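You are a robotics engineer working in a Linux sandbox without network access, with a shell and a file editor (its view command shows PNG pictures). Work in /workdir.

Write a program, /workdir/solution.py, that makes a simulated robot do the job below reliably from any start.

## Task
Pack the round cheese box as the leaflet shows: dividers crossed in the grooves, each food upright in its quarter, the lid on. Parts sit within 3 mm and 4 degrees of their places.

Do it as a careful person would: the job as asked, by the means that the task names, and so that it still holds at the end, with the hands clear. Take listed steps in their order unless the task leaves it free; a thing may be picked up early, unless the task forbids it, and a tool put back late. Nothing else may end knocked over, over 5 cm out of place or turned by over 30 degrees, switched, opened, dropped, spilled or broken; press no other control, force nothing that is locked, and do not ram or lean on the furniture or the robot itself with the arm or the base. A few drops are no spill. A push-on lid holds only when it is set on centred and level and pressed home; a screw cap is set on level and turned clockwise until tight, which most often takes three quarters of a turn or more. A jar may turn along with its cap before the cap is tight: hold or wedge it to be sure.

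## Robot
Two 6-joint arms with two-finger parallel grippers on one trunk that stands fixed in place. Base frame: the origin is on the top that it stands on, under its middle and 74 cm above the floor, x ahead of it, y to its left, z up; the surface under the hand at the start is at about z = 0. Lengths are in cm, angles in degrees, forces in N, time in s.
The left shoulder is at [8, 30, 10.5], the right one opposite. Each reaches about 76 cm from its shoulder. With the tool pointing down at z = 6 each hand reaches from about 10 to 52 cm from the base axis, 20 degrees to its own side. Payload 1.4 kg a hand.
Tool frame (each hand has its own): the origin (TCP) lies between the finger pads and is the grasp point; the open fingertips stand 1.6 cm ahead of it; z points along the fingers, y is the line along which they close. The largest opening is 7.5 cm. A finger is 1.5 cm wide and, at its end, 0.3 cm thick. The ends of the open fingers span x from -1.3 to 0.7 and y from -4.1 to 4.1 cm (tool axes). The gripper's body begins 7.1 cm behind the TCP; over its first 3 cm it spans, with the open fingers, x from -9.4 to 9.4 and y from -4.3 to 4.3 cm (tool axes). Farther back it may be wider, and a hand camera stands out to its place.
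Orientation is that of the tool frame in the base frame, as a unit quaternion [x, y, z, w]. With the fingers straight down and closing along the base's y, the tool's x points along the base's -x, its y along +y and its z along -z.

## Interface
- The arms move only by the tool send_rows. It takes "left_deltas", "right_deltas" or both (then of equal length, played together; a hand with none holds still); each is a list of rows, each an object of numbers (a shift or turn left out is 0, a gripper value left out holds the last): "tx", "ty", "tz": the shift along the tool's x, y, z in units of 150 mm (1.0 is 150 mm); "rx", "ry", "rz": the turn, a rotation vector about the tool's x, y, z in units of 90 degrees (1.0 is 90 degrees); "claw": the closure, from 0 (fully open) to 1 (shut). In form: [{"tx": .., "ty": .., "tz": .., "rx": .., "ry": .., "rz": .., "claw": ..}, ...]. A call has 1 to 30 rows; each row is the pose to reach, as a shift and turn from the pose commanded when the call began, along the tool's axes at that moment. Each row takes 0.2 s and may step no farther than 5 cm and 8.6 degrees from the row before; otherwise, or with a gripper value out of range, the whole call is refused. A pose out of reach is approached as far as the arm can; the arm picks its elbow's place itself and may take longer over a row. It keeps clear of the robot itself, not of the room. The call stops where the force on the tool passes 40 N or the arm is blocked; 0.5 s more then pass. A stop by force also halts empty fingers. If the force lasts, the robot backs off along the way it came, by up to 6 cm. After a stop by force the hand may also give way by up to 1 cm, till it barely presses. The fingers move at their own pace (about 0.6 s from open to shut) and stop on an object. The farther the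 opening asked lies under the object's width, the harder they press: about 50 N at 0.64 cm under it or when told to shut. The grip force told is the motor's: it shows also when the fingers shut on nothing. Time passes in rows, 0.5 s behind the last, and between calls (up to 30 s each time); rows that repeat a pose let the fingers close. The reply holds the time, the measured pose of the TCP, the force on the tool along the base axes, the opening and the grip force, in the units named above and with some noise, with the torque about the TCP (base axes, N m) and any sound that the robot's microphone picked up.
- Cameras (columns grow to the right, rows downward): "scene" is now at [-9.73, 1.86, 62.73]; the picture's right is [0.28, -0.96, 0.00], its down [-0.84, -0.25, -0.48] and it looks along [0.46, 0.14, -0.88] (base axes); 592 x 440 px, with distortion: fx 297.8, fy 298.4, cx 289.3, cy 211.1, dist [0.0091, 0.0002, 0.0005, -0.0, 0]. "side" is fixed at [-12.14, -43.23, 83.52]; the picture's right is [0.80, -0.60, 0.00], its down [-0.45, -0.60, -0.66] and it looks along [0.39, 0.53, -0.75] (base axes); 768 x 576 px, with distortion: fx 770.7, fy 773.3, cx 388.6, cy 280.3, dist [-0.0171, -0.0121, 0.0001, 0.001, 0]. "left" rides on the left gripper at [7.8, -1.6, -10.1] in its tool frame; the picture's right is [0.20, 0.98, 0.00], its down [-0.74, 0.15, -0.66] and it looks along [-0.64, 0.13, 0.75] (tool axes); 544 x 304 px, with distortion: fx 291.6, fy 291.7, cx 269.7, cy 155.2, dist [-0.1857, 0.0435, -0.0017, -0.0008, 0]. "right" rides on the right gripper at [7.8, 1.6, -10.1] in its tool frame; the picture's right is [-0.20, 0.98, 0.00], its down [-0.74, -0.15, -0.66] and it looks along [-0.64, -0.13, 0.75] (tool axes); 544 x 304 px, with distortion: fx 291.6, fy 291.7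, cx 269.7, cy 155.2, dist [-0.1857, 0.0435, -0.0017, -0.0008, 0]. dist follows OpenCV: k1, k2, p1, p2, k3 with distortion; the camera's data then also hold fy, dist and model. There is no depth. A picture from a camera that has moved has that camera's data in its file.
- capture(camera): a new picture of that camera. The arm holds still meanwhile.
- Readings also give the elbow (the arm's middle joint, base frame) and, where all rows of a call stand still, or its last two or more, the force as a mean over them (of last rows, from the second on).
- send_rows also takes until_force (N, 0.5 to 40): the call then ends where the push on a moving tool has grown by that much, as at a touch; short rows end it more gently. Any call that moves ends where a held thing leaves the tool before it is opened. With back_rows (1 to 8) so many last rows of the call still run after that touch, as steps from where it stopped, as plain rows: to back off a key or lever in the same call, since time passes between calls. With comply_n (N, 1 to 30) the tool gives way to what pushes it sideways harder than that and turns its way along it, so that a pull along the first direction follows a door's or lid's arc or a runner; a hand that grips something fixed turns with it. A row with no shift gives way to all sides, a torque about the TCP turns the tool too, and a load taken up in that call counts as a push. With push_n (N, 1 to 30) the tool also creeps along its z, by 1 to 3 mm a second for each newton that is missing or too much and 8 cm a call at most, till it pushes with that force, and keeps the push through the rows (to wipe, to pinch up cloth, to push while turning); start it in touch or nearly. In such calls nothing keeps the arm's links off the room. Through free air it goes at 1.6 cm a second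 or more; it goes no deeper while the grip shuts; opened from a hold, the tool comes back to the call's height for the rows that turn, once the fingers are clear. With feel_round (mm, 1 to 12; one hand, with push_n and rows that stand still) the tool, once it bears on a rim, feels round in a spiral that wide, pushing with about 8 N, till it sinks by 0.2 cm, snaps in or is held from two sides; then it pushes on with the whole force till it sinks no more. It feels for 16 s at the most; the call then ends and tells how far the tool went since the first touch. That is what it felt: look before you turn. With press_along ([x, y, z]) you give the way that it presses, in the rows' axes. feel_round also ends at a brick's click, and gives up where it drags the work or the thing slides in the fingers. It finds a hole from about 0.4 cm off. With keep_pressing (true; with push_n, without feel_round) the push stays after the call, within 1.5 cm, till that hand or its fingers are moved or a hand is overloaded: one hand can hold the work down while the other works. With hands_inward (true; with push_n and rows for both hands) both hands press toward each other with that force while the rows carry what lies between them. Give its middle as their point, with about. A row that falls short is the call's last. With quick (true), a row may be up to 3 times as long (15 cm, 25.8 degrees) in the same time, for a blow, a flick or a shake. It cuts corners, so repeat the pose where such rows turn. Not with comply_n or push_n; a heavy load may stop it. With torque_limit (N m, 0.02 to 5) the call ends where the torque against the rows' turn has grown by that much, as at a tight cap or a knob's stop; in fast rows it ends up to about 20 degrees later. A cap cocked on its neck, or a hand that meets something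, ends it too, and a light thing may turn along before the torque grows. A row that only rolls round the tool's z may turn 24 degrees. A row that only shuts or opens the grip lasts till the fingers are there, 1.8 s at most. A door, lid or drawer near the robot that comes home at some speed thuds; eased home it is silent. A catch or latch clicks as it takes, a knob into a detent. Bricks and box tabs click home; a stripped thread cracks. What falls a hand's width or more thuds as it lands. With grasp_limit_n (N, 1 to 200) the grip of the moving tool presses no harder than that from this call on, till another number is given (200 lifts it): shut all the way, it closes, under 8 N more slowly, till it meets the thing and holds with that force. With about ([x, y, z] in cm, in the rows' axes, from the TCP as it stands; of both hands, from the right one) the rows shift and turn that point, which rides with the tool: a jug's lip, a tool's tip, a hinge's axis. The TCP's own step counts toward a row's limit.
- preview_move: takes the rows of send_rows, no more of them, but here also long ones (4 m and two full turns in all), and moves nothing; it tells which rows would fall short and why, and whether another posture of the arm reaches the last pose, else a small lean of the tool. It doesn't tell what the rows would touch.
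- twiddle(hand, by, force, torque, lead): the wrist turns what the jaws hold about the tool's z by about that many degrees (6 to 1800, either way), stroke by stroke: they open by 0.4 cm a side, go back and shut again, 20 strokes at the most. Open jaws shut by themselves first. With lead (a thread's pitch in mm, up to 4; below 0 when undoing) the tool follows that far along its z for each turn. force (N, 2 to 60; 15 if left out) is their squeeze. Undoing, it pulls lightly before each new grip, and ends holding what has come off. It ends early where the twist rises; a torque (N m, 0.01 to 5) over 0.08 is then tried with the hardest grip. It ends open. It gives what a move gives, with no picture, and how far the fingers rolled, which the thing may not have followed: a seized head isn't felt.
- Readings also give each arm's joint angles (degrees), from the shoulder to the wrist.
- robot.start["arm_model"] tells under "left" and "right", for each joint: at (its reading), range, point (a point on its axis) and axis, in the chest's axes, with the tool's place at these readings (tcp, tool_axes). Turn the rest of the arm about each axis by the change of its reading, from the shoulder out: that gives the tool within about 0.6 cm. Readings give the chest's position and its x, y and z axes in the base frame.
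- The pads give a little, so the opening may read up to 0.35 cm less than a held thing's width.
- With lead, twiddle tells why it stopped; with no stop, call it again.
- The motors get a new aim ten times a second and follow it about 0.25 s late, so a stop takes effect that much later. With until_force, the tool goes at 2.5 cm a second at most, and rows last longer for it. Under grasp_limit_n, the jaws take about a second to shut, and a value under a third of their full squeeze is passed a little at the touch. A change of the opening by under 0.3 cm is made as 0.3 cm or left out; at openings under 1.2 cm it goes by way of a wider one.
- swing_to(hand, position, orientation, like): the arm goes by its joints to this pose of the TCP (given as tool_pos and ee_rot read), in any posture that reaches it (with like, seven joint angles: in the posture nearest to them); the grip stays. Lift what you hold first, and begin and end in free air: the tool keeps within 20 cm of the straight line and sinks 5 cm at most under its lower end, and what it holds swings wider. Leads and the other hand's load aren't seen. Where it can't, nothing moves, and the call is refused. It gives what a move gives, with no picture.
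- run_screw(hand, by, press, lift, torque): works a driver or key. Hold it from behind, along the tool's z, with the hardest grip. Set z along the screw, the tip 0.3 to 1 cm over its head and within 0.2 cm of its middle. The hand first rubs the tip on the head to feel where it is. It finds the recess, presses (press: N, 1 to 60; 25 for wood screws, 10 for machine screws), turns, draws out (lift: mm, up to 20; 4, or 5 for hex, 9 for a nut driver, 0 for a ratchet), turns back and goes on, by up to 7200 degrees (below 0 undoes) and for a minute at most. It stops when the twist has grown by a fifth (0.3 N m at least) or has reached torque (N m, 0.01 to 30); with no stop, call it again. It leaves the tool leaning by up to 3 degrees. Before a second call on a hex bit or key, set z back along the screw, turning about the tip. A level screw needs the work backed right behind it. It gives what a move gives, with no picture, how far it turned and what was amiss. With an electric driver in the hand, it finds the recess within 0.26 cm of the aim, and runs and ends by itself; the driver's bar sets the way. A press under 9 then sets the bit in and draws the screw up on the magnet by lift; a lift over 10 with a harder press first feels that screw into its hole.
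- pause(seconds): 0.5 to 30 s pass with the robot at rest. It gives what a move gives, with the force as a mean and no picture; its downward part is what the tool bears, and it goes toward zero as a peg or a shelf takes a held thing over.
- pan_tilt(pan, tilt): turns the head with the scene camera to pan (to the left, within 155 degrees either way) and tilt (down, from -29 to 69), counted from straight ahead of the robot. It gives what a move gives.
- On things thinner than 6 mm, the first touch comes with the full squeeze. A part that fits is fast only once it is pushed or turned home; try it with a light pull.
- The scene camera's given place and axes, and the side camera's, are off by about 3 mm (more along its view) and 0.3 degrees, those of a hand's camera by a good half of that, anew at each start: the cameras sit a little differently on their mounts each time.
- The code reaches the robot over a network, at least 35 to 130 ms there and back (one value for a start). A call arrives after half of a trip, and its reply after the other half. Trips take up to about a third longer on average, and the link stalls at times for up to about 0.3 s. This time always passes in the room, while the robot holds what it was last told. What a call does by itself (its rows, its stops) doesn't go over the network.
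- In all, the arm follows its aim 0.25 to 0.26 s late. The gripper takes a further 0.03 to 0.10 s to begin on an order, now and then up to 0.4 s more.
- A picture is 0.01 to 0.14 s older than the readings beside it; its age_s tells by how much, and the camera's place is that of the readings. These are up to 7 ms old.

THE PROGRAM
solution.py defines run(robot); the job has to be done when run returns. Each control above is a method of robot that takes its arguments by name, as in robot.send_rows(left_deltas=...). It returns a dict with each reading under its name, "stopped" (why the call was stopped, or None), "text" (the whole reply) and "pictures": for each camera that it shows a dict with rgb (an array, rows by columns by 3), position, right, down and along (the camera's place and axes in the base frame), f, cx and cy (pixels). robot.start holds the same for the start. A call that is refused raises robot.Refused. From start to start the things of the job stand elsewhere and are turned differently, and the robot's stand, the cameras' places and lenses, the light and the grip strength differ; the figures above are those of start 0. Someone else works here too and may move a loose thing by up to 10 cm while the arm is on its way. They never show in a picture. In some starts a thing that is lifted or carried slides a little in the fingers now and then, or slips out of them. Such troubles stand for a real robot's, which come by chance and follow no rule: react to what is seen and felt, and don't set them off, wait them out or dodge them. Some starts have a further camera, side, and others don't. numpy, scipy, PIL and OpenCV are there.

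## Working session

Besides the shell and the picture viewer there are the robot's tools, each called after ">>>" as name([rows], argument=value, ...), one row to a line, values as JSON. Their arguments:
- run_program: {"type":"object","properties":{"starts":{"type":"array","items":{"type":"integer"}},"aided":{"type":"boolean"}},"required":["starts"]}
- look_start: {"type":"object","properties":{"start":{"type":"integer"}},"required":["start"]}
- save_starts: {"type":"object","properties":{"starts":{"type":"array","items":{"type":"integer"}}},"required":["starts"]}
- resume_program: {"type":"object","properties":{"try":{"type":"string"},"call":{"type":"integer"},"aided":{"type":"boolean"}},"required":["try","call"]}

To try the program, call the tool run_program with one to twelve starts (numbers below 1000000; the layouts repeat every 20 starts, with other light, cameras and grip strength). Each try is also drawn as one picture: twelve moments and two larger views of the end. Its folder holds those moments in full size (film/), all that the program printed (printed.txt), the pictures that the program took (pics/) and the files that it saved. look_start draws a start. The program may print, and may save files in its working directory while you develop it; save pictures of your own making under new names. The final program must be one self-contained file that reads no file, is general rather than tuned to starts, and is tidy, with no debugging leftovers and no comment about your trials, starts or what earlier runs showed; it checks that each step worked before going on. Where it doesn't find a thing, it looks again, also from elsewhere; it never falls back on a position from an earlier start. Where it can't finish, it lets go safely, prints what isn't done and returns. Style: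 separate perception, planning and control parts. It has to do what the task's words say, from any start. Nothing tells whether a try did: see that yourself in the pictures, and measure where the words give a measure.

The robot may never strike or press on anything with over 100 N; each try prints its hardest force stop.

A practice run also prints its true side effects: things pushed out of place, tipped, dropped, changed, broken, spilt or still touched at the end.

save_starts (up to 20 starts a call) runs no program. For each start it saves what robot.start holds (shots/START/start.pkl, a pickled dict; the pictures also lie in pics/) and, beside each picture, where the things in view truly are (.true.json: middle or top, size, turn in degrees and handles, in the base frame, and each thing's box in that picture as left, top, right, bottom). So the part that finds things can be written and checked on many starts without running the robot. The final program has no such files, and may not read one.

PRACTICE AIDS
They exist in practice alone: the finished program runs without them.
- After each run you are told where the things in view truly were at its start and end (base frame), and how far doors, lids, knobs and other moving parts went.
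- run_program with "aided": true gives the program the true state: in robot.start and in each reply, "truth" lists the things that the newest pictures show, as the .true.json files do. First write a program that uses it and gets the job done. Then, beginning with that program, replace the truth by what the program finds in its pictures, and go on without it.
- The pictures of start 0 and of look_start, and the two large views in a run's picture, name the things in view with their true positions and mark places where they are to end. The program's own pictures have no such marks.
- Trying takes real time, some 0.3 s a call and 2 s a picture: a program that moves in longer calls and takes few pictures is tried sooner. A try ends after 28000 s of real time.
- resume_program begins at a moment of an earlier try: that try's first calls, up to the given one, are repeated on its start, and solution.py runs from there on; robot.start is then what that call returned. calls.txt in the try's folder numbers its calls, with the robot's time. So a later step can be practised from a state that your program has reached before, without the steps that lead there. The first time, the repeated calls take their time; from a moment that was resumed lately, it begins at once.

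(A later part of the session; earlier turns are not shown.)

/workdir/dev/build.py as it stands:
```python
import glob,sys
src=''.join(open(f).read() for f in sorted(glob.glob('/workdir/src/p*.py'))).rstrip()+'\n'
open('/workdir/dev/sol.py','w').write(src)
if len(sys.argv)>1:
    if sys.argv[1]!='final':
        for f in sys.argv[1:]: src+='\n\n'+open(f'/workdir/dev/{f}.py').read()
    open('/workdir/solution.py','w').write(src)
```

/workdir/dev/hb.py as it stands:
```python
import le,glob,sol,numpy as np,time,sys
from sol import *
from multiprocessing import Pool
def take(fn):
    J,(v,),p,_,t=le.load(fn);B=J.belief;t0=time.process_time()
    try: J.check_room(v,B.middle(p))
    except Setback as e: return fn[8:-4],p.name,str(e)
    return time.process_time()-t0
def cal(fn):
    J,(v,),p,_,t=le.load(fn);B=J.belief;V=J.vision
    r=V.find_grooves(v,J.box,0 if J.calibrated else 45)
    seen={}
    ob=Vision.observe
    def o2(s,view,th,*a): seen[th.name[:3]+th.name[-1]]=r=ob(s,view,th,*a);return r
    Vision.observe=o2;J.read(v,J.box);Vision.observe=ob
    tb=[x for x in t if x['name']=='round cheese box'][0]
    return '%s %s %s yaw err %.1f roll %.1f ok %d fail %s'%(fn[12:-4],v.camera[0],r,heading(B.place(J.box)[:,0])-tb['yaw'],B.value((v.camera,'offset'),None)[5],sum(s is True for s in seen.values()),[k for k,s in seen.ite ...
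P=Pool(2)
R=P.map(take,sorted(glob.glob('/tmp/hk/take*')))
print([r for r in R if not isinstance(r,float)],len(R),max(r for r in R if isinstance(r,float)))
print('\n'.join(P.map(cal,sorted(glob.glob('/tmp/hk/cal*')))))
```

>>> run_program(starts=[179,171,177,172,170,173,175,178], aided=true)

```text
start 179: the program ran to its end; ended at 778 s after 378 calls; force stops 0; side effects: none; picture: runs/027_start179/film.png
truly, at the start (base frame, cm): round cheese box middle [25.5, 29.5, 2.8], turned -95.0 degrees; notched divider middle [35.7, 6.5, 2.6], turned -91.0 degrees; notched divider middle [40.1, 6.4, 2.6], turned -91.0 degrees; waxed cheddar truckle middle [19.3, 1.9, 2.3], turned -91.0 degrees; cracker stack middle [19.6, 11.9, 2.5], turned -91.0 degrees; herb goat cheese middle [28.0, 1.7, 2.2], turned -91.0 degrees; fig chutney jar middle [28.3, 11.7, 2.6], turned -91.0 degrees; round box lid middle [28.5, 55.3, 2.4], turned -98.0 degrees; picnic cheese box leaflet middle [57.1, 31.4, 13.3], turned -88.0 degrees; picnic tray middle [29.0, 6.7, 1.0], turned -91.0 degrees; lid tray middle [28.5, 55.3, 0.6], turned -98.0 degrees
truly, at the end (base frame, cm): round cheese box middle [25.4, 29.5, 2.8], turned -95.0 degrees; notched divider middle [25.4, 29.5, 2.7], turned 85.0 degrees; notched divider middle [25.3, 29.5, 2.7], turned -5.0 degrees; waxed cheddar truckle middle [28.3, 26.0, 2.4], turned -80.0 degrees; cracker stack middle [28.9, 32.4, 2.6], turned -5.0 degrees; herb goat cheese middle [22.5, 33.1, 2.3], turned -156.0 degrees; fig chutney jar middle [21.9, 26.5, 2.7], turned -22.0 degrees; round box lid middle [25.4, 29.5, 6.4], turned -134.0 degrees; lid tray middle [28.5, 55.3, 0.6], turned -98.0 degrees; green napkin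 middle [17.9, 99.6, 2.0], its own corners [[8.5, 95.9, 0.1], [13.8, 106.7, 0.1], [15.7, 103.2, 2.9], [27.3, 89.1, 0.1]], 25% lying open
Setback: the held thing left the tool (sabotage)
Setback: the held thing left the tool (sabotage)
Setback: the held thing left the tool (sabotage)
A 0.00/-0.00/0.0 B 0.00/-0.00/0.0 ch 0.08/0.00/0.0 cr 0.05/0.00/0.0 go 0.10/0.00/0.0 ja 0.28/0.00/0.0 ja 0.08/0.01/0.0 li 0.06/-0.05/0.3 t778 cpu131 pics139 calls378

start 171: the program ran to its end; ended at 786 s after 361 calls; force stops 0; side effects: none; picture: runs/027_start171/film.png
truly, at the start (base frame, cm): round cheese box middle [27.5, 17.1, 2.8], turned -94.0 degrees; notched divider middle [35.0, -10.9, 2.6], turned -88.0 degrees; notched divider middle [39.5, -10.7, 2.6], turned -88.0 degrees; waxed cheddar truckle middle [19.0, -16.6, 2.3], turned -88.0 degrees; cracker stack middle [18.6, -6.6, 2.5], turned -88.0 degrees; herb goat cheese middle [27.7, -16.2, 2.2], turned -88.0 degrees; fig chutney jar middle [27.3, -6.2, 2.6], turned -88.0 degrees; round box lid middle [28.0, 39.9, 2.4], turned -87.0 degrees; lid tray middle [28.0, 39.9, 0.6], turned -87.0 degrees; picnic cheese box leaflet middle [55.3, 16.1, 13.3], turned -86.0 degrees; picnic tray middle [28.3, -11.2, 1.0], turned -88.0 degrees
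truly, at the end (base frame, cm): round cheese box middle [27.5, 17.2, 2.8], turned -94.0 degrees; notched divider middle [27.6, 17.2, 2.7], turned -94.0 degrees; notched divider middle [27.6, 17.1, 2.7], turned -4.0 degrees; waxed cheddar truckle middle [30.5, 13.8, 2.4], turned -59.0 degrees; cracker stack middle [30.9, 20.0, 2.6], turned 22.0 degrees; herb goat cheese middle [24.6, 20.6, 2.3], turned -156.0 degrees; fig chutney jar middle [24.1, 14.2, 2.7], turned -82.0 degrees; round box lid middle [27.6, 17.3, 6.4], turned -160.0 degrees; green napkin middle [17.9, 84.6, 2.0], its own corners [[8.5, 80.9, 0.1], [13.8, 91.7, 0.1], [15.7, 88.2, 2.9], [27.3, 74.1, 0.1]], 25% lying open; picnic tray middle [28.3, -11.2, 1.0], turned -88.0 degrees
Setback: the goat cheese has been moved
Setback: the held thing left the tool (sabotage)
Setback: the held thing left the tool (sabotage)
Setback: the held thing left the tool (sabotage)
A 0.00/0.00/0.0 B 0.00/-0.00/0.0 ch 0.20/0.00/0.0 ch 0.15/-0.00/0.0 cr 0.17/0.00/0.0 go 0.14/0.00/0.0 ja 0.05/0.00/0.0 li 0.21/0.03/0.5 t786 cpu121 pics134 calls361

start 177: the program ran to its end; ended at 738 s after 345 calls; force stops 0; side effects: none; picture: runs/027_start177/film.png
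truly, at the start (base frame, cm): round cheese box middle [31.0, 10.8, 2.8], turned -88.0 degrees; notched divider middle [40.7, -17.6, 2.6], turned -94.0 degrees; notched divider middle [45.2, -17.8, 2.6], turned -94.0 degrees; waxed cheddar truckle middle [24.2, -21.5, 2.3], turned -94.0 degrees; cracker stack middle [24.9, -11.5, 2.5], turned -94.0 degrees; herb goat cheese middle [32.9, -22.1, 2.2], turned -94.0 degrees; fig chutney jar middle [33.5, -12.1, 2.6], turned -94.0 degrees; round box lid middle [33.7, 34.3, 2.4], turned -96.0 degrees; lid tray middle [33.7, 34.3, 0.6], turned -96.0 degrees; picnic tray middle [34.0, -17.1, 1.0], turned -94.0 degrees; picnic cheese box leaflet middle [61.0, 8.8, 13.3], turned -94.0 degrees
truly, at the end (base frame, cm): round cheese box middle [31.0, 10.8, 2.8], turned -88.0 degrees; notched divider middle [31.1, 10.8, 2.7], turned -88.0 degrees; notched divider middle [31.1, 10.9, 2.7], turned -178.0 degrees; waxed cheddar truckle middle [34.5, 7.8, 2.4], turned -131.0 degrees; cracker stack middle [34.1, 14.2, 2.6], turned -32.0 degrees; herb goat cheese middle [27.7, 14.1, 2.3], turned 116.0 degrees; fig chutney jar middle [27.8, 7.5, 2.7], turned -81.0 degrees; round box lid middle [31.0, 10.9, 6.4], turned 163.0 degrees; picnic tray middle [34.0, -17.1, 1.0], turned -94.0 degrees; green napkin middle [22.9, 79.6, 2.0], its own corners [[13.5, 75.9, 0.1], [18.8, 86.7, 0.1], [20.7, 83.2, 2.9], [32.3, 69.1, 0.1]], 25% lying open
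Setback: the held thing left the tool (sabotage)
Setback: the held thing left the tool (sabotage)
Setback: the held thing left the tool (sabotage)
A 0.00/0.00/0.0 B 0.00/0.00/0.0 ch 0.04/0.00/0.0 cr 0.02/0.01/0.0 go 0.11/0.00/0.0 ja 0.08/0.00/0.0 li 0.20/0.06/0.2 t738 cpu104 pics119 calls345

start 172: the program ran to its end; ended at 898 s after 399 calls; force stops 0; side effects: none; picture: runs/027_start172/film.png
truly, at the start (base frame, cm): round cheese box middle [23.2, 29.5, 2.8], turned -85.0 degrees; notched divider middle [31.0, 2.9, 2.6], turned -88.0 degrees; notched divider middle [35.5, 3.1, 2.6], turned -88.0 degrees; waxed cheddar truckle middle [15.0, -2.7, 2.3], turned -88.0 degrees; cracker stack middle [14.6, 7.3, 2.5], turned -88.0 degrees; herb goat cheese middle [23.7, -2.4, 2.2], turned -88.0 degrees; fig chutney jar middle [23.3, 7.6, 2.6], turned -88.0 degrees; round box lid middle [23.1, 56.5, 2.4], turned -84.0 degrees; picnic cheese box leaflet middle [49.1, 30.0, 13.3], turned -90.0 degrees; picnic tray middle [24.3, 2.7, 1.0], turned -88.0 degrees; lid tray middle [23.1, 56.5, 0.6], turned -84.0 degrees
truly, at the end (base frame, cm): round cheese box middle [23.2, 29.5, 2.8], turned -85.0 degrees; notched divider middle [23.1, 29.5, 2.7], turned -85.0 degrees; notched divider middle [23.1, 29.5, 2.7], turned 5.0 degrees; waxed cheddar truckle middle [26.6, 26.6, 2.4], turned -54.0 degrees; cracker stack middle [26.1, 32.9, 2.6], turned -67.0 degrees; herb goat cheese middle [19.8, 32.4, 2.3], turned -8.0 degrees; fig chutney jar middle [20.3, 25.9, 2.7], turned -152.0 degrees; round box lid middle [23.3, 29.6, 6.4], turned -123.0 degrees; lid tray middle [23.1, 56.5, 0.6], turned -84.0 degrees; green napkin middle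 [12.9, 99.6, 2.0], its own corners [[3.5, 95.9, 0.1], [8.8, 106.7, 0.1], [10.7, 103.2, 2.9], [22.3, 89.1, 0.1]], 25% lying open; picnic tray middle [24.2, 2.7, 1.0], turned -88.0 degrees
Setback: the held thing left the tool (sabotage)
Setback: the goat cheese is not where it was expected
Setback: the held thing left the tool (sabotage)
Setback: the held thing left the tool (sabotage)
A 0.00/-0.00/0.0 B 0.00/-0.00/0.0 ch 0.23/0.00/0.0 ch 0.15/-0.00/0.0 cr 0.10/0.00/0.0 go 0.20/0.00/0.0 ja 0.10/0.00/0.0 li 0.14/-0.01/0.4 t898 cpu137 pics143 calls399

start 170: the program ran to its end; ended at 760 s after 340 calls; force stops 0; side effects: none; picture: runs/027_start170/film.png
truly, at the start (base frame, cm): round cheese box middle [30.4, 10.7, 2.8], turned -68.0 degrees; notched divider middle [39.8, -17.1, 2.6], turned -97.0 degrees; notched divider middle [44.2, -17.7, 2.6], turned -97.0 degrees; waxed cheddar truckle middle [23.1, -20.1, 2.3], turned -97.0 degrees; cracker stack middle [24.3, -10.2, 2.5], turned -97.0 degrees; herb goat cheese middle [31.7, -21.2, 2.2], turned -97.0 degrees; fig chutney jar middle [32.9, -11.3, 2.6], turned -97.0 degrees; round box lid middle [34.3, 36.8, 2.4], turned -93.0 degrees; lid tray middle [34.3, 36.8, 0.6], turned -93.0 degrees; picnic tray middle [33.1, -16.3, 1.0], turned -97.0 degrees; picnic cheese box leaflet middle [60.9, 9.7, 13.3], turned -88.0 degrees
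truly, at the end (base frame, cm): round cheese box middle [30.4, 10.8, 2.8], turned -69.0 degrees; notched divider middle [30.4, 10.8, 2.7], turned -69.0 degrees; notched divider middle [30.5, 10.9, 2.7], turned -159.0 degrees; waxed cheddar truckle middle [34.5, 9.0, 2.4], turned -92.0 degrees; cracker stack middle [32.3, 14.9, 2.6], turned 45.0 degrees; herb goat cheese middle [26.2, 12.6, 2.3], turned -10.0 degrees; fig chutney jar middle [28.7, 6.6, 2.7], turned -157.0 degrees; round box lid middle [30.4, 10.9, 6.4], turned -148.0 degrees; picnic tray middle [33.1, -16.3, 1.0], turned -97.0 degrees; green napkin middle [22.9, 79.6, 2.0], its own corners [[13.5, 75.9, 0.1], [18.8, 86.7, 0.1], [20.7, 83.2, 2.9], [32.3, 69.1, 0.1]], 25% lying open
Setback: the held thing left the tool (sabotage)
Setback: the held thing left the tool (sabotage)
Setback: the held thing left the tool (sabotage)
A 0.00/0.00/0.0 B 0.00/0.00/0.0 ch 0.12/-0.00/0.0 cr 0.06/0.01/0.0 go 0.04/0.00/0.0 ja 0.12/0.00/0.0 li 0.22/0.04/0.3 t760 cpu117 pics121 calls340

start 173: the program ran to its end; ended at 674 s after 313 calls; force stops 0; side effects: none; picture: runs/027_start173/film.png
truly, at the start (base frame, cm): round cheese box middle [22.2, 20.4, 2.8], turned -84.0 degrees; notched divider middle [29.2, -7.4, 2.6], turned -105.0 degrees; notched divider middle [33.6, -8.5, 2.6], turned -105.0 degrees; waxed cheddar truckle middle [12.3, -8.1, 2.3], turned -105.0 degrees; cracker stack middle [14.8, 1.6, 2.5], turned -105.0 degrees; herb goat cheese middle [20.7, -10.3, 2.2], turned -105.0 degrees; fig chutney jar middle [23.2, -0.6, 2.6], turned -105.0 degrees; round box lid middle [24.1, 46.4, 2.4], turned -87.0 degrees; picnic cheese box leaflet middle [50.5, 20.1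, 13.3], turned -92.0 degrees; lid tray middle [24.1, 46.4, 0.6], turned -87.0 degrees; picnic tray middle [22.7, -5.7, 1.0], turned -105.0 degrees
truly, at the end (base frame, cm): round cheese box middle [22.2, 20.4, 2.8], turned -84.0 degrees; notched divider middle [22.2, 20.4, 2.7], turned -85.0 degrees; notched divider middle [22.2, 20.4, 2.7], turned 6.0 degrees; waxed cheddar truckle middle [25.7, 17.6, 2.4], turned -102.0 degrees; cracker stack middle [25.0, 24.1, 2.6], turned 21.0 degrees; herb goat cheese middle [18.6, 23.4, 2.3], turned -130.0 degrees; fig chutney jar middle [19.4, 16.8, 2.7], turned -111.0 degrees; round box lid middle [22.2, 20.5, 6.4], turned -163.0 degrees; green napkin middle [12.9, 89.6, 2.0], its own corners [[3.5, 85.9, 0.1], [8.8, 96.7, 0.1], [10.7, 93.2, 2.9], [22.3, 79.1, 0.1]], 25% lying open; picnic tray middle [22.7, -5.7, 1.0], turned -105.0 degrees; lid tray middle [24.1, 46.4, 0.6], turned -87.0 degrees
Setback: the held thing left the tool (sabotage)
Setback: the held thing left the tool (sabotage)
Setback: the held thing left the tool (sabotage)
A 0.00/0.00/0.0 B 0.00/-0.00/0.0 ch 0.14/-0.00/0.0 cr 0.13/0.00/0.0 go 0.13/0.01/0.0 ja 0.10/0.01/0.0 li 0.11/-0.00/0.5 t674 cpu99 pics114 calls313

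start 175: the program ran to its end; ended at 828 s after 377 calls; force stops 0; side effects: none; picture: runs/027_start175/film.png
truly, at the start (base frame, cm): round cheese box middle [33.4, 11.7, 2.8], turned -100.0 degrees; notched divider middle [40.5, -14.5, 2.6], turned -90.0 degrees; notched divider middle [45.0, -14.5, 2.6], turned -90.0 degrees; waxed cheddar truckle middle [24.3, -19.6, 2.3], turned -90.0 degrees; cracker stack middle [24.3, -9.6, 2.5], turned -90.0 degrees; herb goat cheese middle [33.0, -19.6, 2.2], turned -90.0 degrees; fig chutney jar middle [33.0, -9.6, 2.6], turned -90.0 degrees; round box lid middle [33.4, 36.6, 2.4], turned -95.0 degrees; lid tray middle [33.4, 36.6, 0.6], turned -95.0 degrees; picnic tray middle [33.8, -14.6, 1.0], turned -90.0 degrees; picnic cheese box leaflet middle [60.7, 10.5, 13.3], turned -86.0 degrees
truly, at the end (base frame, cm): round cheese box middle [33.4, 11.8, 2.8], turned -99.0 degrees; notched divider middle [33.5, 11.8, 2.7], turned -99.0 degrees; notched divider middle [33.5, 11.8, 2.7], turned 171.0 degrees; waxed cheddar truckle middle [36.1, 8.2, 2.4], turned -71.0 degrees; cracker stack middle [37.2, 14.6, 2.6], turned 10.0 degrees; herb goat cheese middle [30.8, 15.6, 2.3], turned -166.0 degrees; fig chutney jar middle [29.8, 9.1, 2.7], turned -91.0 degrees; round box lid middle [33.4, 11.9, 6.4], turned -136.0 degrees; green napkin middle [22.9, 79.6, 2.0], its own corners [[13.5, 75.9, 0.1], [18.8, 86.7, 0.1], [20.7, 83.2, 2.9], [32.3, 69.1, 0.1]], 25% lying open; picnic tray middle [33.8, -14.6, 1.0], turned -90.0 degrees
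Setback: the held thing left the tool (sabotage)
Setback: the held thing left the tool (sabotage)
Setback: the held thing left the tool (sabotage)
A 0.00/0.00/0.0 B 0.00/0.00/0.0 ch 0.16/0.00/0.0 ch 0.11/0.00/0.0 cr 0.13/0.00/0.0 go 0.06/0.00/0.0 ja 0.10/0.01/0.0 li 0.24/-0.03/0.3 t827 cpu122 pics131 calls377

start 178: the program ran to its end; ended at 1199 s after 473 calls; force stops 0; side effects: none; picture: runs/027_start178/film.png
truly, at the start (base frame, cm): round cheese box middle [27.3, 20.9, 2.8], turned -101.0 degrees; notched divider middle [34.9, -4.4, 2.6], turned -89.0 degrees; notched divider middle [39.4, -4.3, 2.6], turned -89.0 degrees; waxed cheddar truckle middle [18.8, -9.8, 2.3], turned -89.0 degrees; cracker stack middle [18.6, 0.2, 2.5], turned -89.0 degrees; herb goat cheese middle [27.5, -9.6, 2.2], turned -89.0 degrees; fig chutney jar middle [27.3, 0.4, 2.6], turned -89.0 degrees; round box lid middle [28.9, 47.3, 2.4], turned -88.0 degrees; picnic cheese box leaflet middle [55.2, 19.8, 13.3], turned -90.0 degrees; lid tray middle [28.9, 47.3, 0.6], turned -88.0 degrees; picnic tray middle [28.2, -4.6, 1.0], turned -89.0 degrees
truly, at the end (base frame, cm): round cheese box middle [31.9, 17.3, 2.8], turned -99.0 degrees; notched divider middle [31.9, 17.3, 2.7], turned 81.0 degrees; notched divider middle [31.9, 17.3, 2.7], turned -9.0 degrees; waxed cheddar truckle middle [34.6, 13.7, 2.4], turned -172.0 degrees; cracker stack middle [35.6, 19.9, 2.6], turned -27.0 degrees; herb goat cheese middle [29.1, 21.0, 2.3], turned -80.0 degrees; fig chutney jar middle [27.2, 15.3, 2.6], turned 173.0 degrees; round box lid middle [28.9, 47.3, 2.4], turned -88.0 degrees; green napkin middle [17.9, 89.6, 2.0], its own corners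 [[8.5, 85.9, 0.1], [13.8, 96.7, 0.1], [15.7, 93.2, 2.9], [27.3, 79.1, 0.1]], 25% lying open; picnic tray middle [28.2, -4.6, 1.0], turned -89.0 degrees; lid tray middle [28.9, 47.3, 0.6], turned -88.0 degrees
Setback: the held thing left the tool (sabotage)
Setback: the held thing left the tool (sabotage)
Setback: the held thing left the tool (sabotage)
Setback: no hand could get at the jar
Setback: no hand could get at the jar
Setback: no hand could get at the jar
Setback: no hand could get at the jar
Setback: no hand could get at the jar
Setback: no hand could get at the jar
Setback: no hand could get at the jar
Setback: no hand could get at the jar
Setback: the jar is not where it seemed to be
Setback: the jar is not where it seemed to be
Setback: the jar is not where it seemed to be
Not done: jar, lid
A 0.00/0.00/0.0 B 0.00/0.00/0.0 ch 0.15/-0.00/0.0 ch 0.12/0.00/0.0 cr 0.05/0.00/0.0 go 0.03/0.00/0.0 t1199 cpu242 pics179 calls473
```

```bash
cd /workdir/dev; cat fin.py; python fin.py 027; grep -E "SABOTAGE|LOCATE|ADOPT|SETBACK|pass_on|set_aside" ../runs/027_start178/dev.txt | sed 's/^ *//' | cut -c1-150 | head -30; ls ../runs/027_start178/v*.jpg | tail -1
```

```text
"true final offsets from the logs of aided runs"
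import pickle,glob,sys,numpy as np
for f in sorted(sum([glob.glob(f'/workdir/runs/{p}*/log.pkl') for p in sys.argv[1:]],[])):
    log=pickle.load(open(f,'rb'));th={};first={}
    for n,a,o in log:
        t=o.get('truth')
        for x in (t['things'] if isinstance(t,dict) else t or []):
            n=x['name']
            if n=='notched divider': n+=' A' if x['tilt']<90 else ' B'
            th[n]=x;first.setdefault(n,x)
    b=th['round cheese box'];c,s=np.cos(np.radians(b['yaw'])),np.sin(np.radians(b['yaw']));R=np.array([[c,-s,0],[s,c,0],[0,0,1]])
    out=[]
    for n,k,seat in (('notched divider A','A',(0,0,2.7)),('notched divider B','B',(0,0,2.7)),('waxed cheddar truckle','ch',(3.25,3.25,2.4)),('cracker stack','cr',(-3.25,3.25,2.6)),('herb goat cheese','go',(-3.25,-3.25,2.3)),('fig chutney jar','ja',(3.25,-3.25,2.7)),('round box lid','li',(0,0,6.4))):
        if n in th:
            d=(np.array(th[n]['centre'])-np.array(b['centre'])*(1,1,0))@R-seat
            out.append('%s %.2f,%.2f,%.1f/%d'%(k,*d,th[n]['tilt']%180))
    print(f.split('/')[3][4:],' | '.join(out),'box moved %.1f'%np.linalg.norm(np.subtract(b['centre'],first['round cheese box']['centre'])))
start170 A 0.00,0.00,0.0/0 | B -0.06,0.13,0.0/0 | ch -0.10,-0.07,0.0/0 | cr 0.10,-0.01,0.0/0 | go 0.06,-0.03,0.0/0 | ja 0.06,0.16,0.0/0 | li -0.09,0.04,0.0/0 box moved 0.1
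start171 A -0.01,0.10,0.0/0 | B 0.09,0.11,0.0/0 | ch -0.07,-0.02,0.0/0 | cr 0.22,-0.05,0.0/0 | go 0.06,0.12,0.0/0 | ja -0.02,0.07,0.0/0 | li -0.11,0.09,0.0/0 box moved 0.1
start172 A -0.01,-0.10,0.0/0 | B -0.01,-0.10,0.0/0 | ch -0.06,-0.12,0.0/0 | cr 0.12,-0.06,0.0/0 | go 0.06,0.12,0.0/0 | ja 0.08,0.05,0.0/0 | li -0.09,0.11,0.0/0 box moved 0.0
start173 A 0.00,0.00,0.0/0 | B 0.00,0.00,0.0/0 | ch -0.10,-0.06,0.0/0 | cr -0.14,-0.08,0.0/0 | go -0.11,-0.02,0.0/0 | ja 0.04,0.09,0.0/0 | li -0.10,0.01,0.0/0 box moved 0.0
start175 A -0.02,0.10,0.0/0 | B -0.02,0.10,0.0/0 | ch -0.12,-0.02,0.0/0 | cr -0.11,0.07,0.0/0 | go -0.10,0.09,0.0/0 | ja -0.02,0.12,0.0/0 | li -0.10,-0.02,0.0/0 box moved 0.1
start177 A 0.00,0.10,0.0/0 | B -0.10,0.10,0.0/0 | ch -0.13,0.14,0.0/0 | cr -0.04,-0.03,0.0/0 | go -0.16,0.07,0.0/0 | ja -0.06,-0.06,0.0/0 | li -0.10,0.00,0.0/0 box moved 0.0
start178 A 0.00,0.00,0.0/0 | B 0.00,0.00,0.0/0 | ch -0.12,-0.02,0.0/0 | cr 0.10,-0.00,0.0/0 | go 0.03,-0.09,0.0/0 | ja -0.54,-1.08,-0.1/90 | li -29.16,-7.66,-4.0/0 box moved 5.8
start179 A 0.00,0.00,0.0/0 | B 0.01,-0.10,0.0/0 | ch -0.02,-0.06,0.0/0 | cr 0.06,-0.02,0.0/0 | go -0.08,0.05,0.0/0 | ja 0.04,0.02,0.0/0 | li 0.00,0.00,0.0/0 box moved 0.1
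SABOTAGE cheddar [19.57 -8.86 10.09] [-0.62 0.67 0.41]
SETBACK the held thing left the tool (sabotage)
LOCATE cheddar [18.53 -7.87 2.37][-0.07 0.04 1.00] 1.65
ADOPT cheddar [18.28 -7.93 2.26][-0.00 -0.00 1.00] est [26.99 -9.42 2.26] tilt0.0 err [0.40 0.27 -0.34] tilt91
LOCATE cheddar [18.18 -7.74 2.80][-0.65 0.76 0.01] 1.65
ADOPT cheddar [18.30 -7.67 2.64][-0.66 0.75 -0.05] est [26.69 -9.41 2.65] tilt93.1 err [0.10 0.27 0.05] tilt91
> pass_on cheddar
SABOTAGE crackers [21.89 1.54 10.39] [-0.05 0.91 0.41]
SETBACK the held thing left the tool (sabotage)
LOCATE crackers [21.18 3.59 3.17][0.02 1.00 0.01] 1.65
ADOPT crackers [21.11 3.70 3.05][0.01 1.00 -0.02] est [14.96 -8.54 3.06] tilt91.1 err [0.06 -0.18 0.58] tilt90
LOCATE crackers [21.32 3.72 2.66][0.00 1.00 -0.05] 1.55
ADOPT crackers [21.32 3.77 2.71][-0.00 1.00 0.00] est [14.85 -8.35 2.71] tilt89.8 err [-0.05 0.02 0.25] tilt90
> pass_on crackers
SABOTAGE jar [28.25 11.39 10.97] [0.02 0.01 1.00]
SETBACK the held thing left the tool (sabotage)
LOCATE jar [26.85 15.13 3.23][0.01 1.00 0.08] 1.47
ADOPT jar [26.84 15.20 3.13][0.04 1.00 0.08] est [2.69 -4.70 3.15] tilt85.5 err [-0.03 -0.37 0.57] tilt90
LOCATE jar [27.20 15.19 2.50][0.11 0.99 0.02] 1.50
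ADOPT jar [27.18 15.17 2.65][0.10 0.99 0.02] est [2.68 -4.35 2.67] tilt89.0 err [-0.04 -0.02 0.09] tilt90
SETBACK no hand could get at the jar
LOCATE jar [27.19 15.14 2.58][0.11 0.99 0.04] 1.50
ADOPT jar [27.18 15.20 2.67][0.10 0.99 0.03] est [2.66 -4.36 2.69] tilt88.4 err [-0.06 -0.02 0.11] tilt90
SETBACK no hand could get at the jar
LOCATE jar [27.14 15.16 2.49][0.06 1.00 0.01] 1.50
ADOPT jar [27.20 15.15 2.60][0.10 0.99 0.01] est [2.71 -4.33 2.62] tilt89.1 err [-0.01 0.01 0.05] tilt90
SETBACK no hand could get at the jar
LOCATE jar [27.08 15.30 2.62][0.09 0.99 0.05] 1.48
ADOPT jar [27.14 15.26 2.73][0.11 0.99 0.02] est [2.63 -4.40 2.75] tilt88.6 err [-0.09 -0.06 0.17] tilt90
SETBACK no hand could get at the jar
../runs/027_start178/v179.jpg
```

```bash
cd /workdir/dev; sed -i "s/th\[n\]\['tilt'\]%180/th[n]['tilt']%(180 if k in 'AB' else 360)/" fin.py; python fin.py 027 | grep -o -E "^start[0-9]+|[a-z]{2} [^|]*/180" | tr '\n' ' '; python build.py harness
```

```text
start170 start171 start172 start173 start175 start177 go -0.16,0.07,0.0/180 start178 start179 
```

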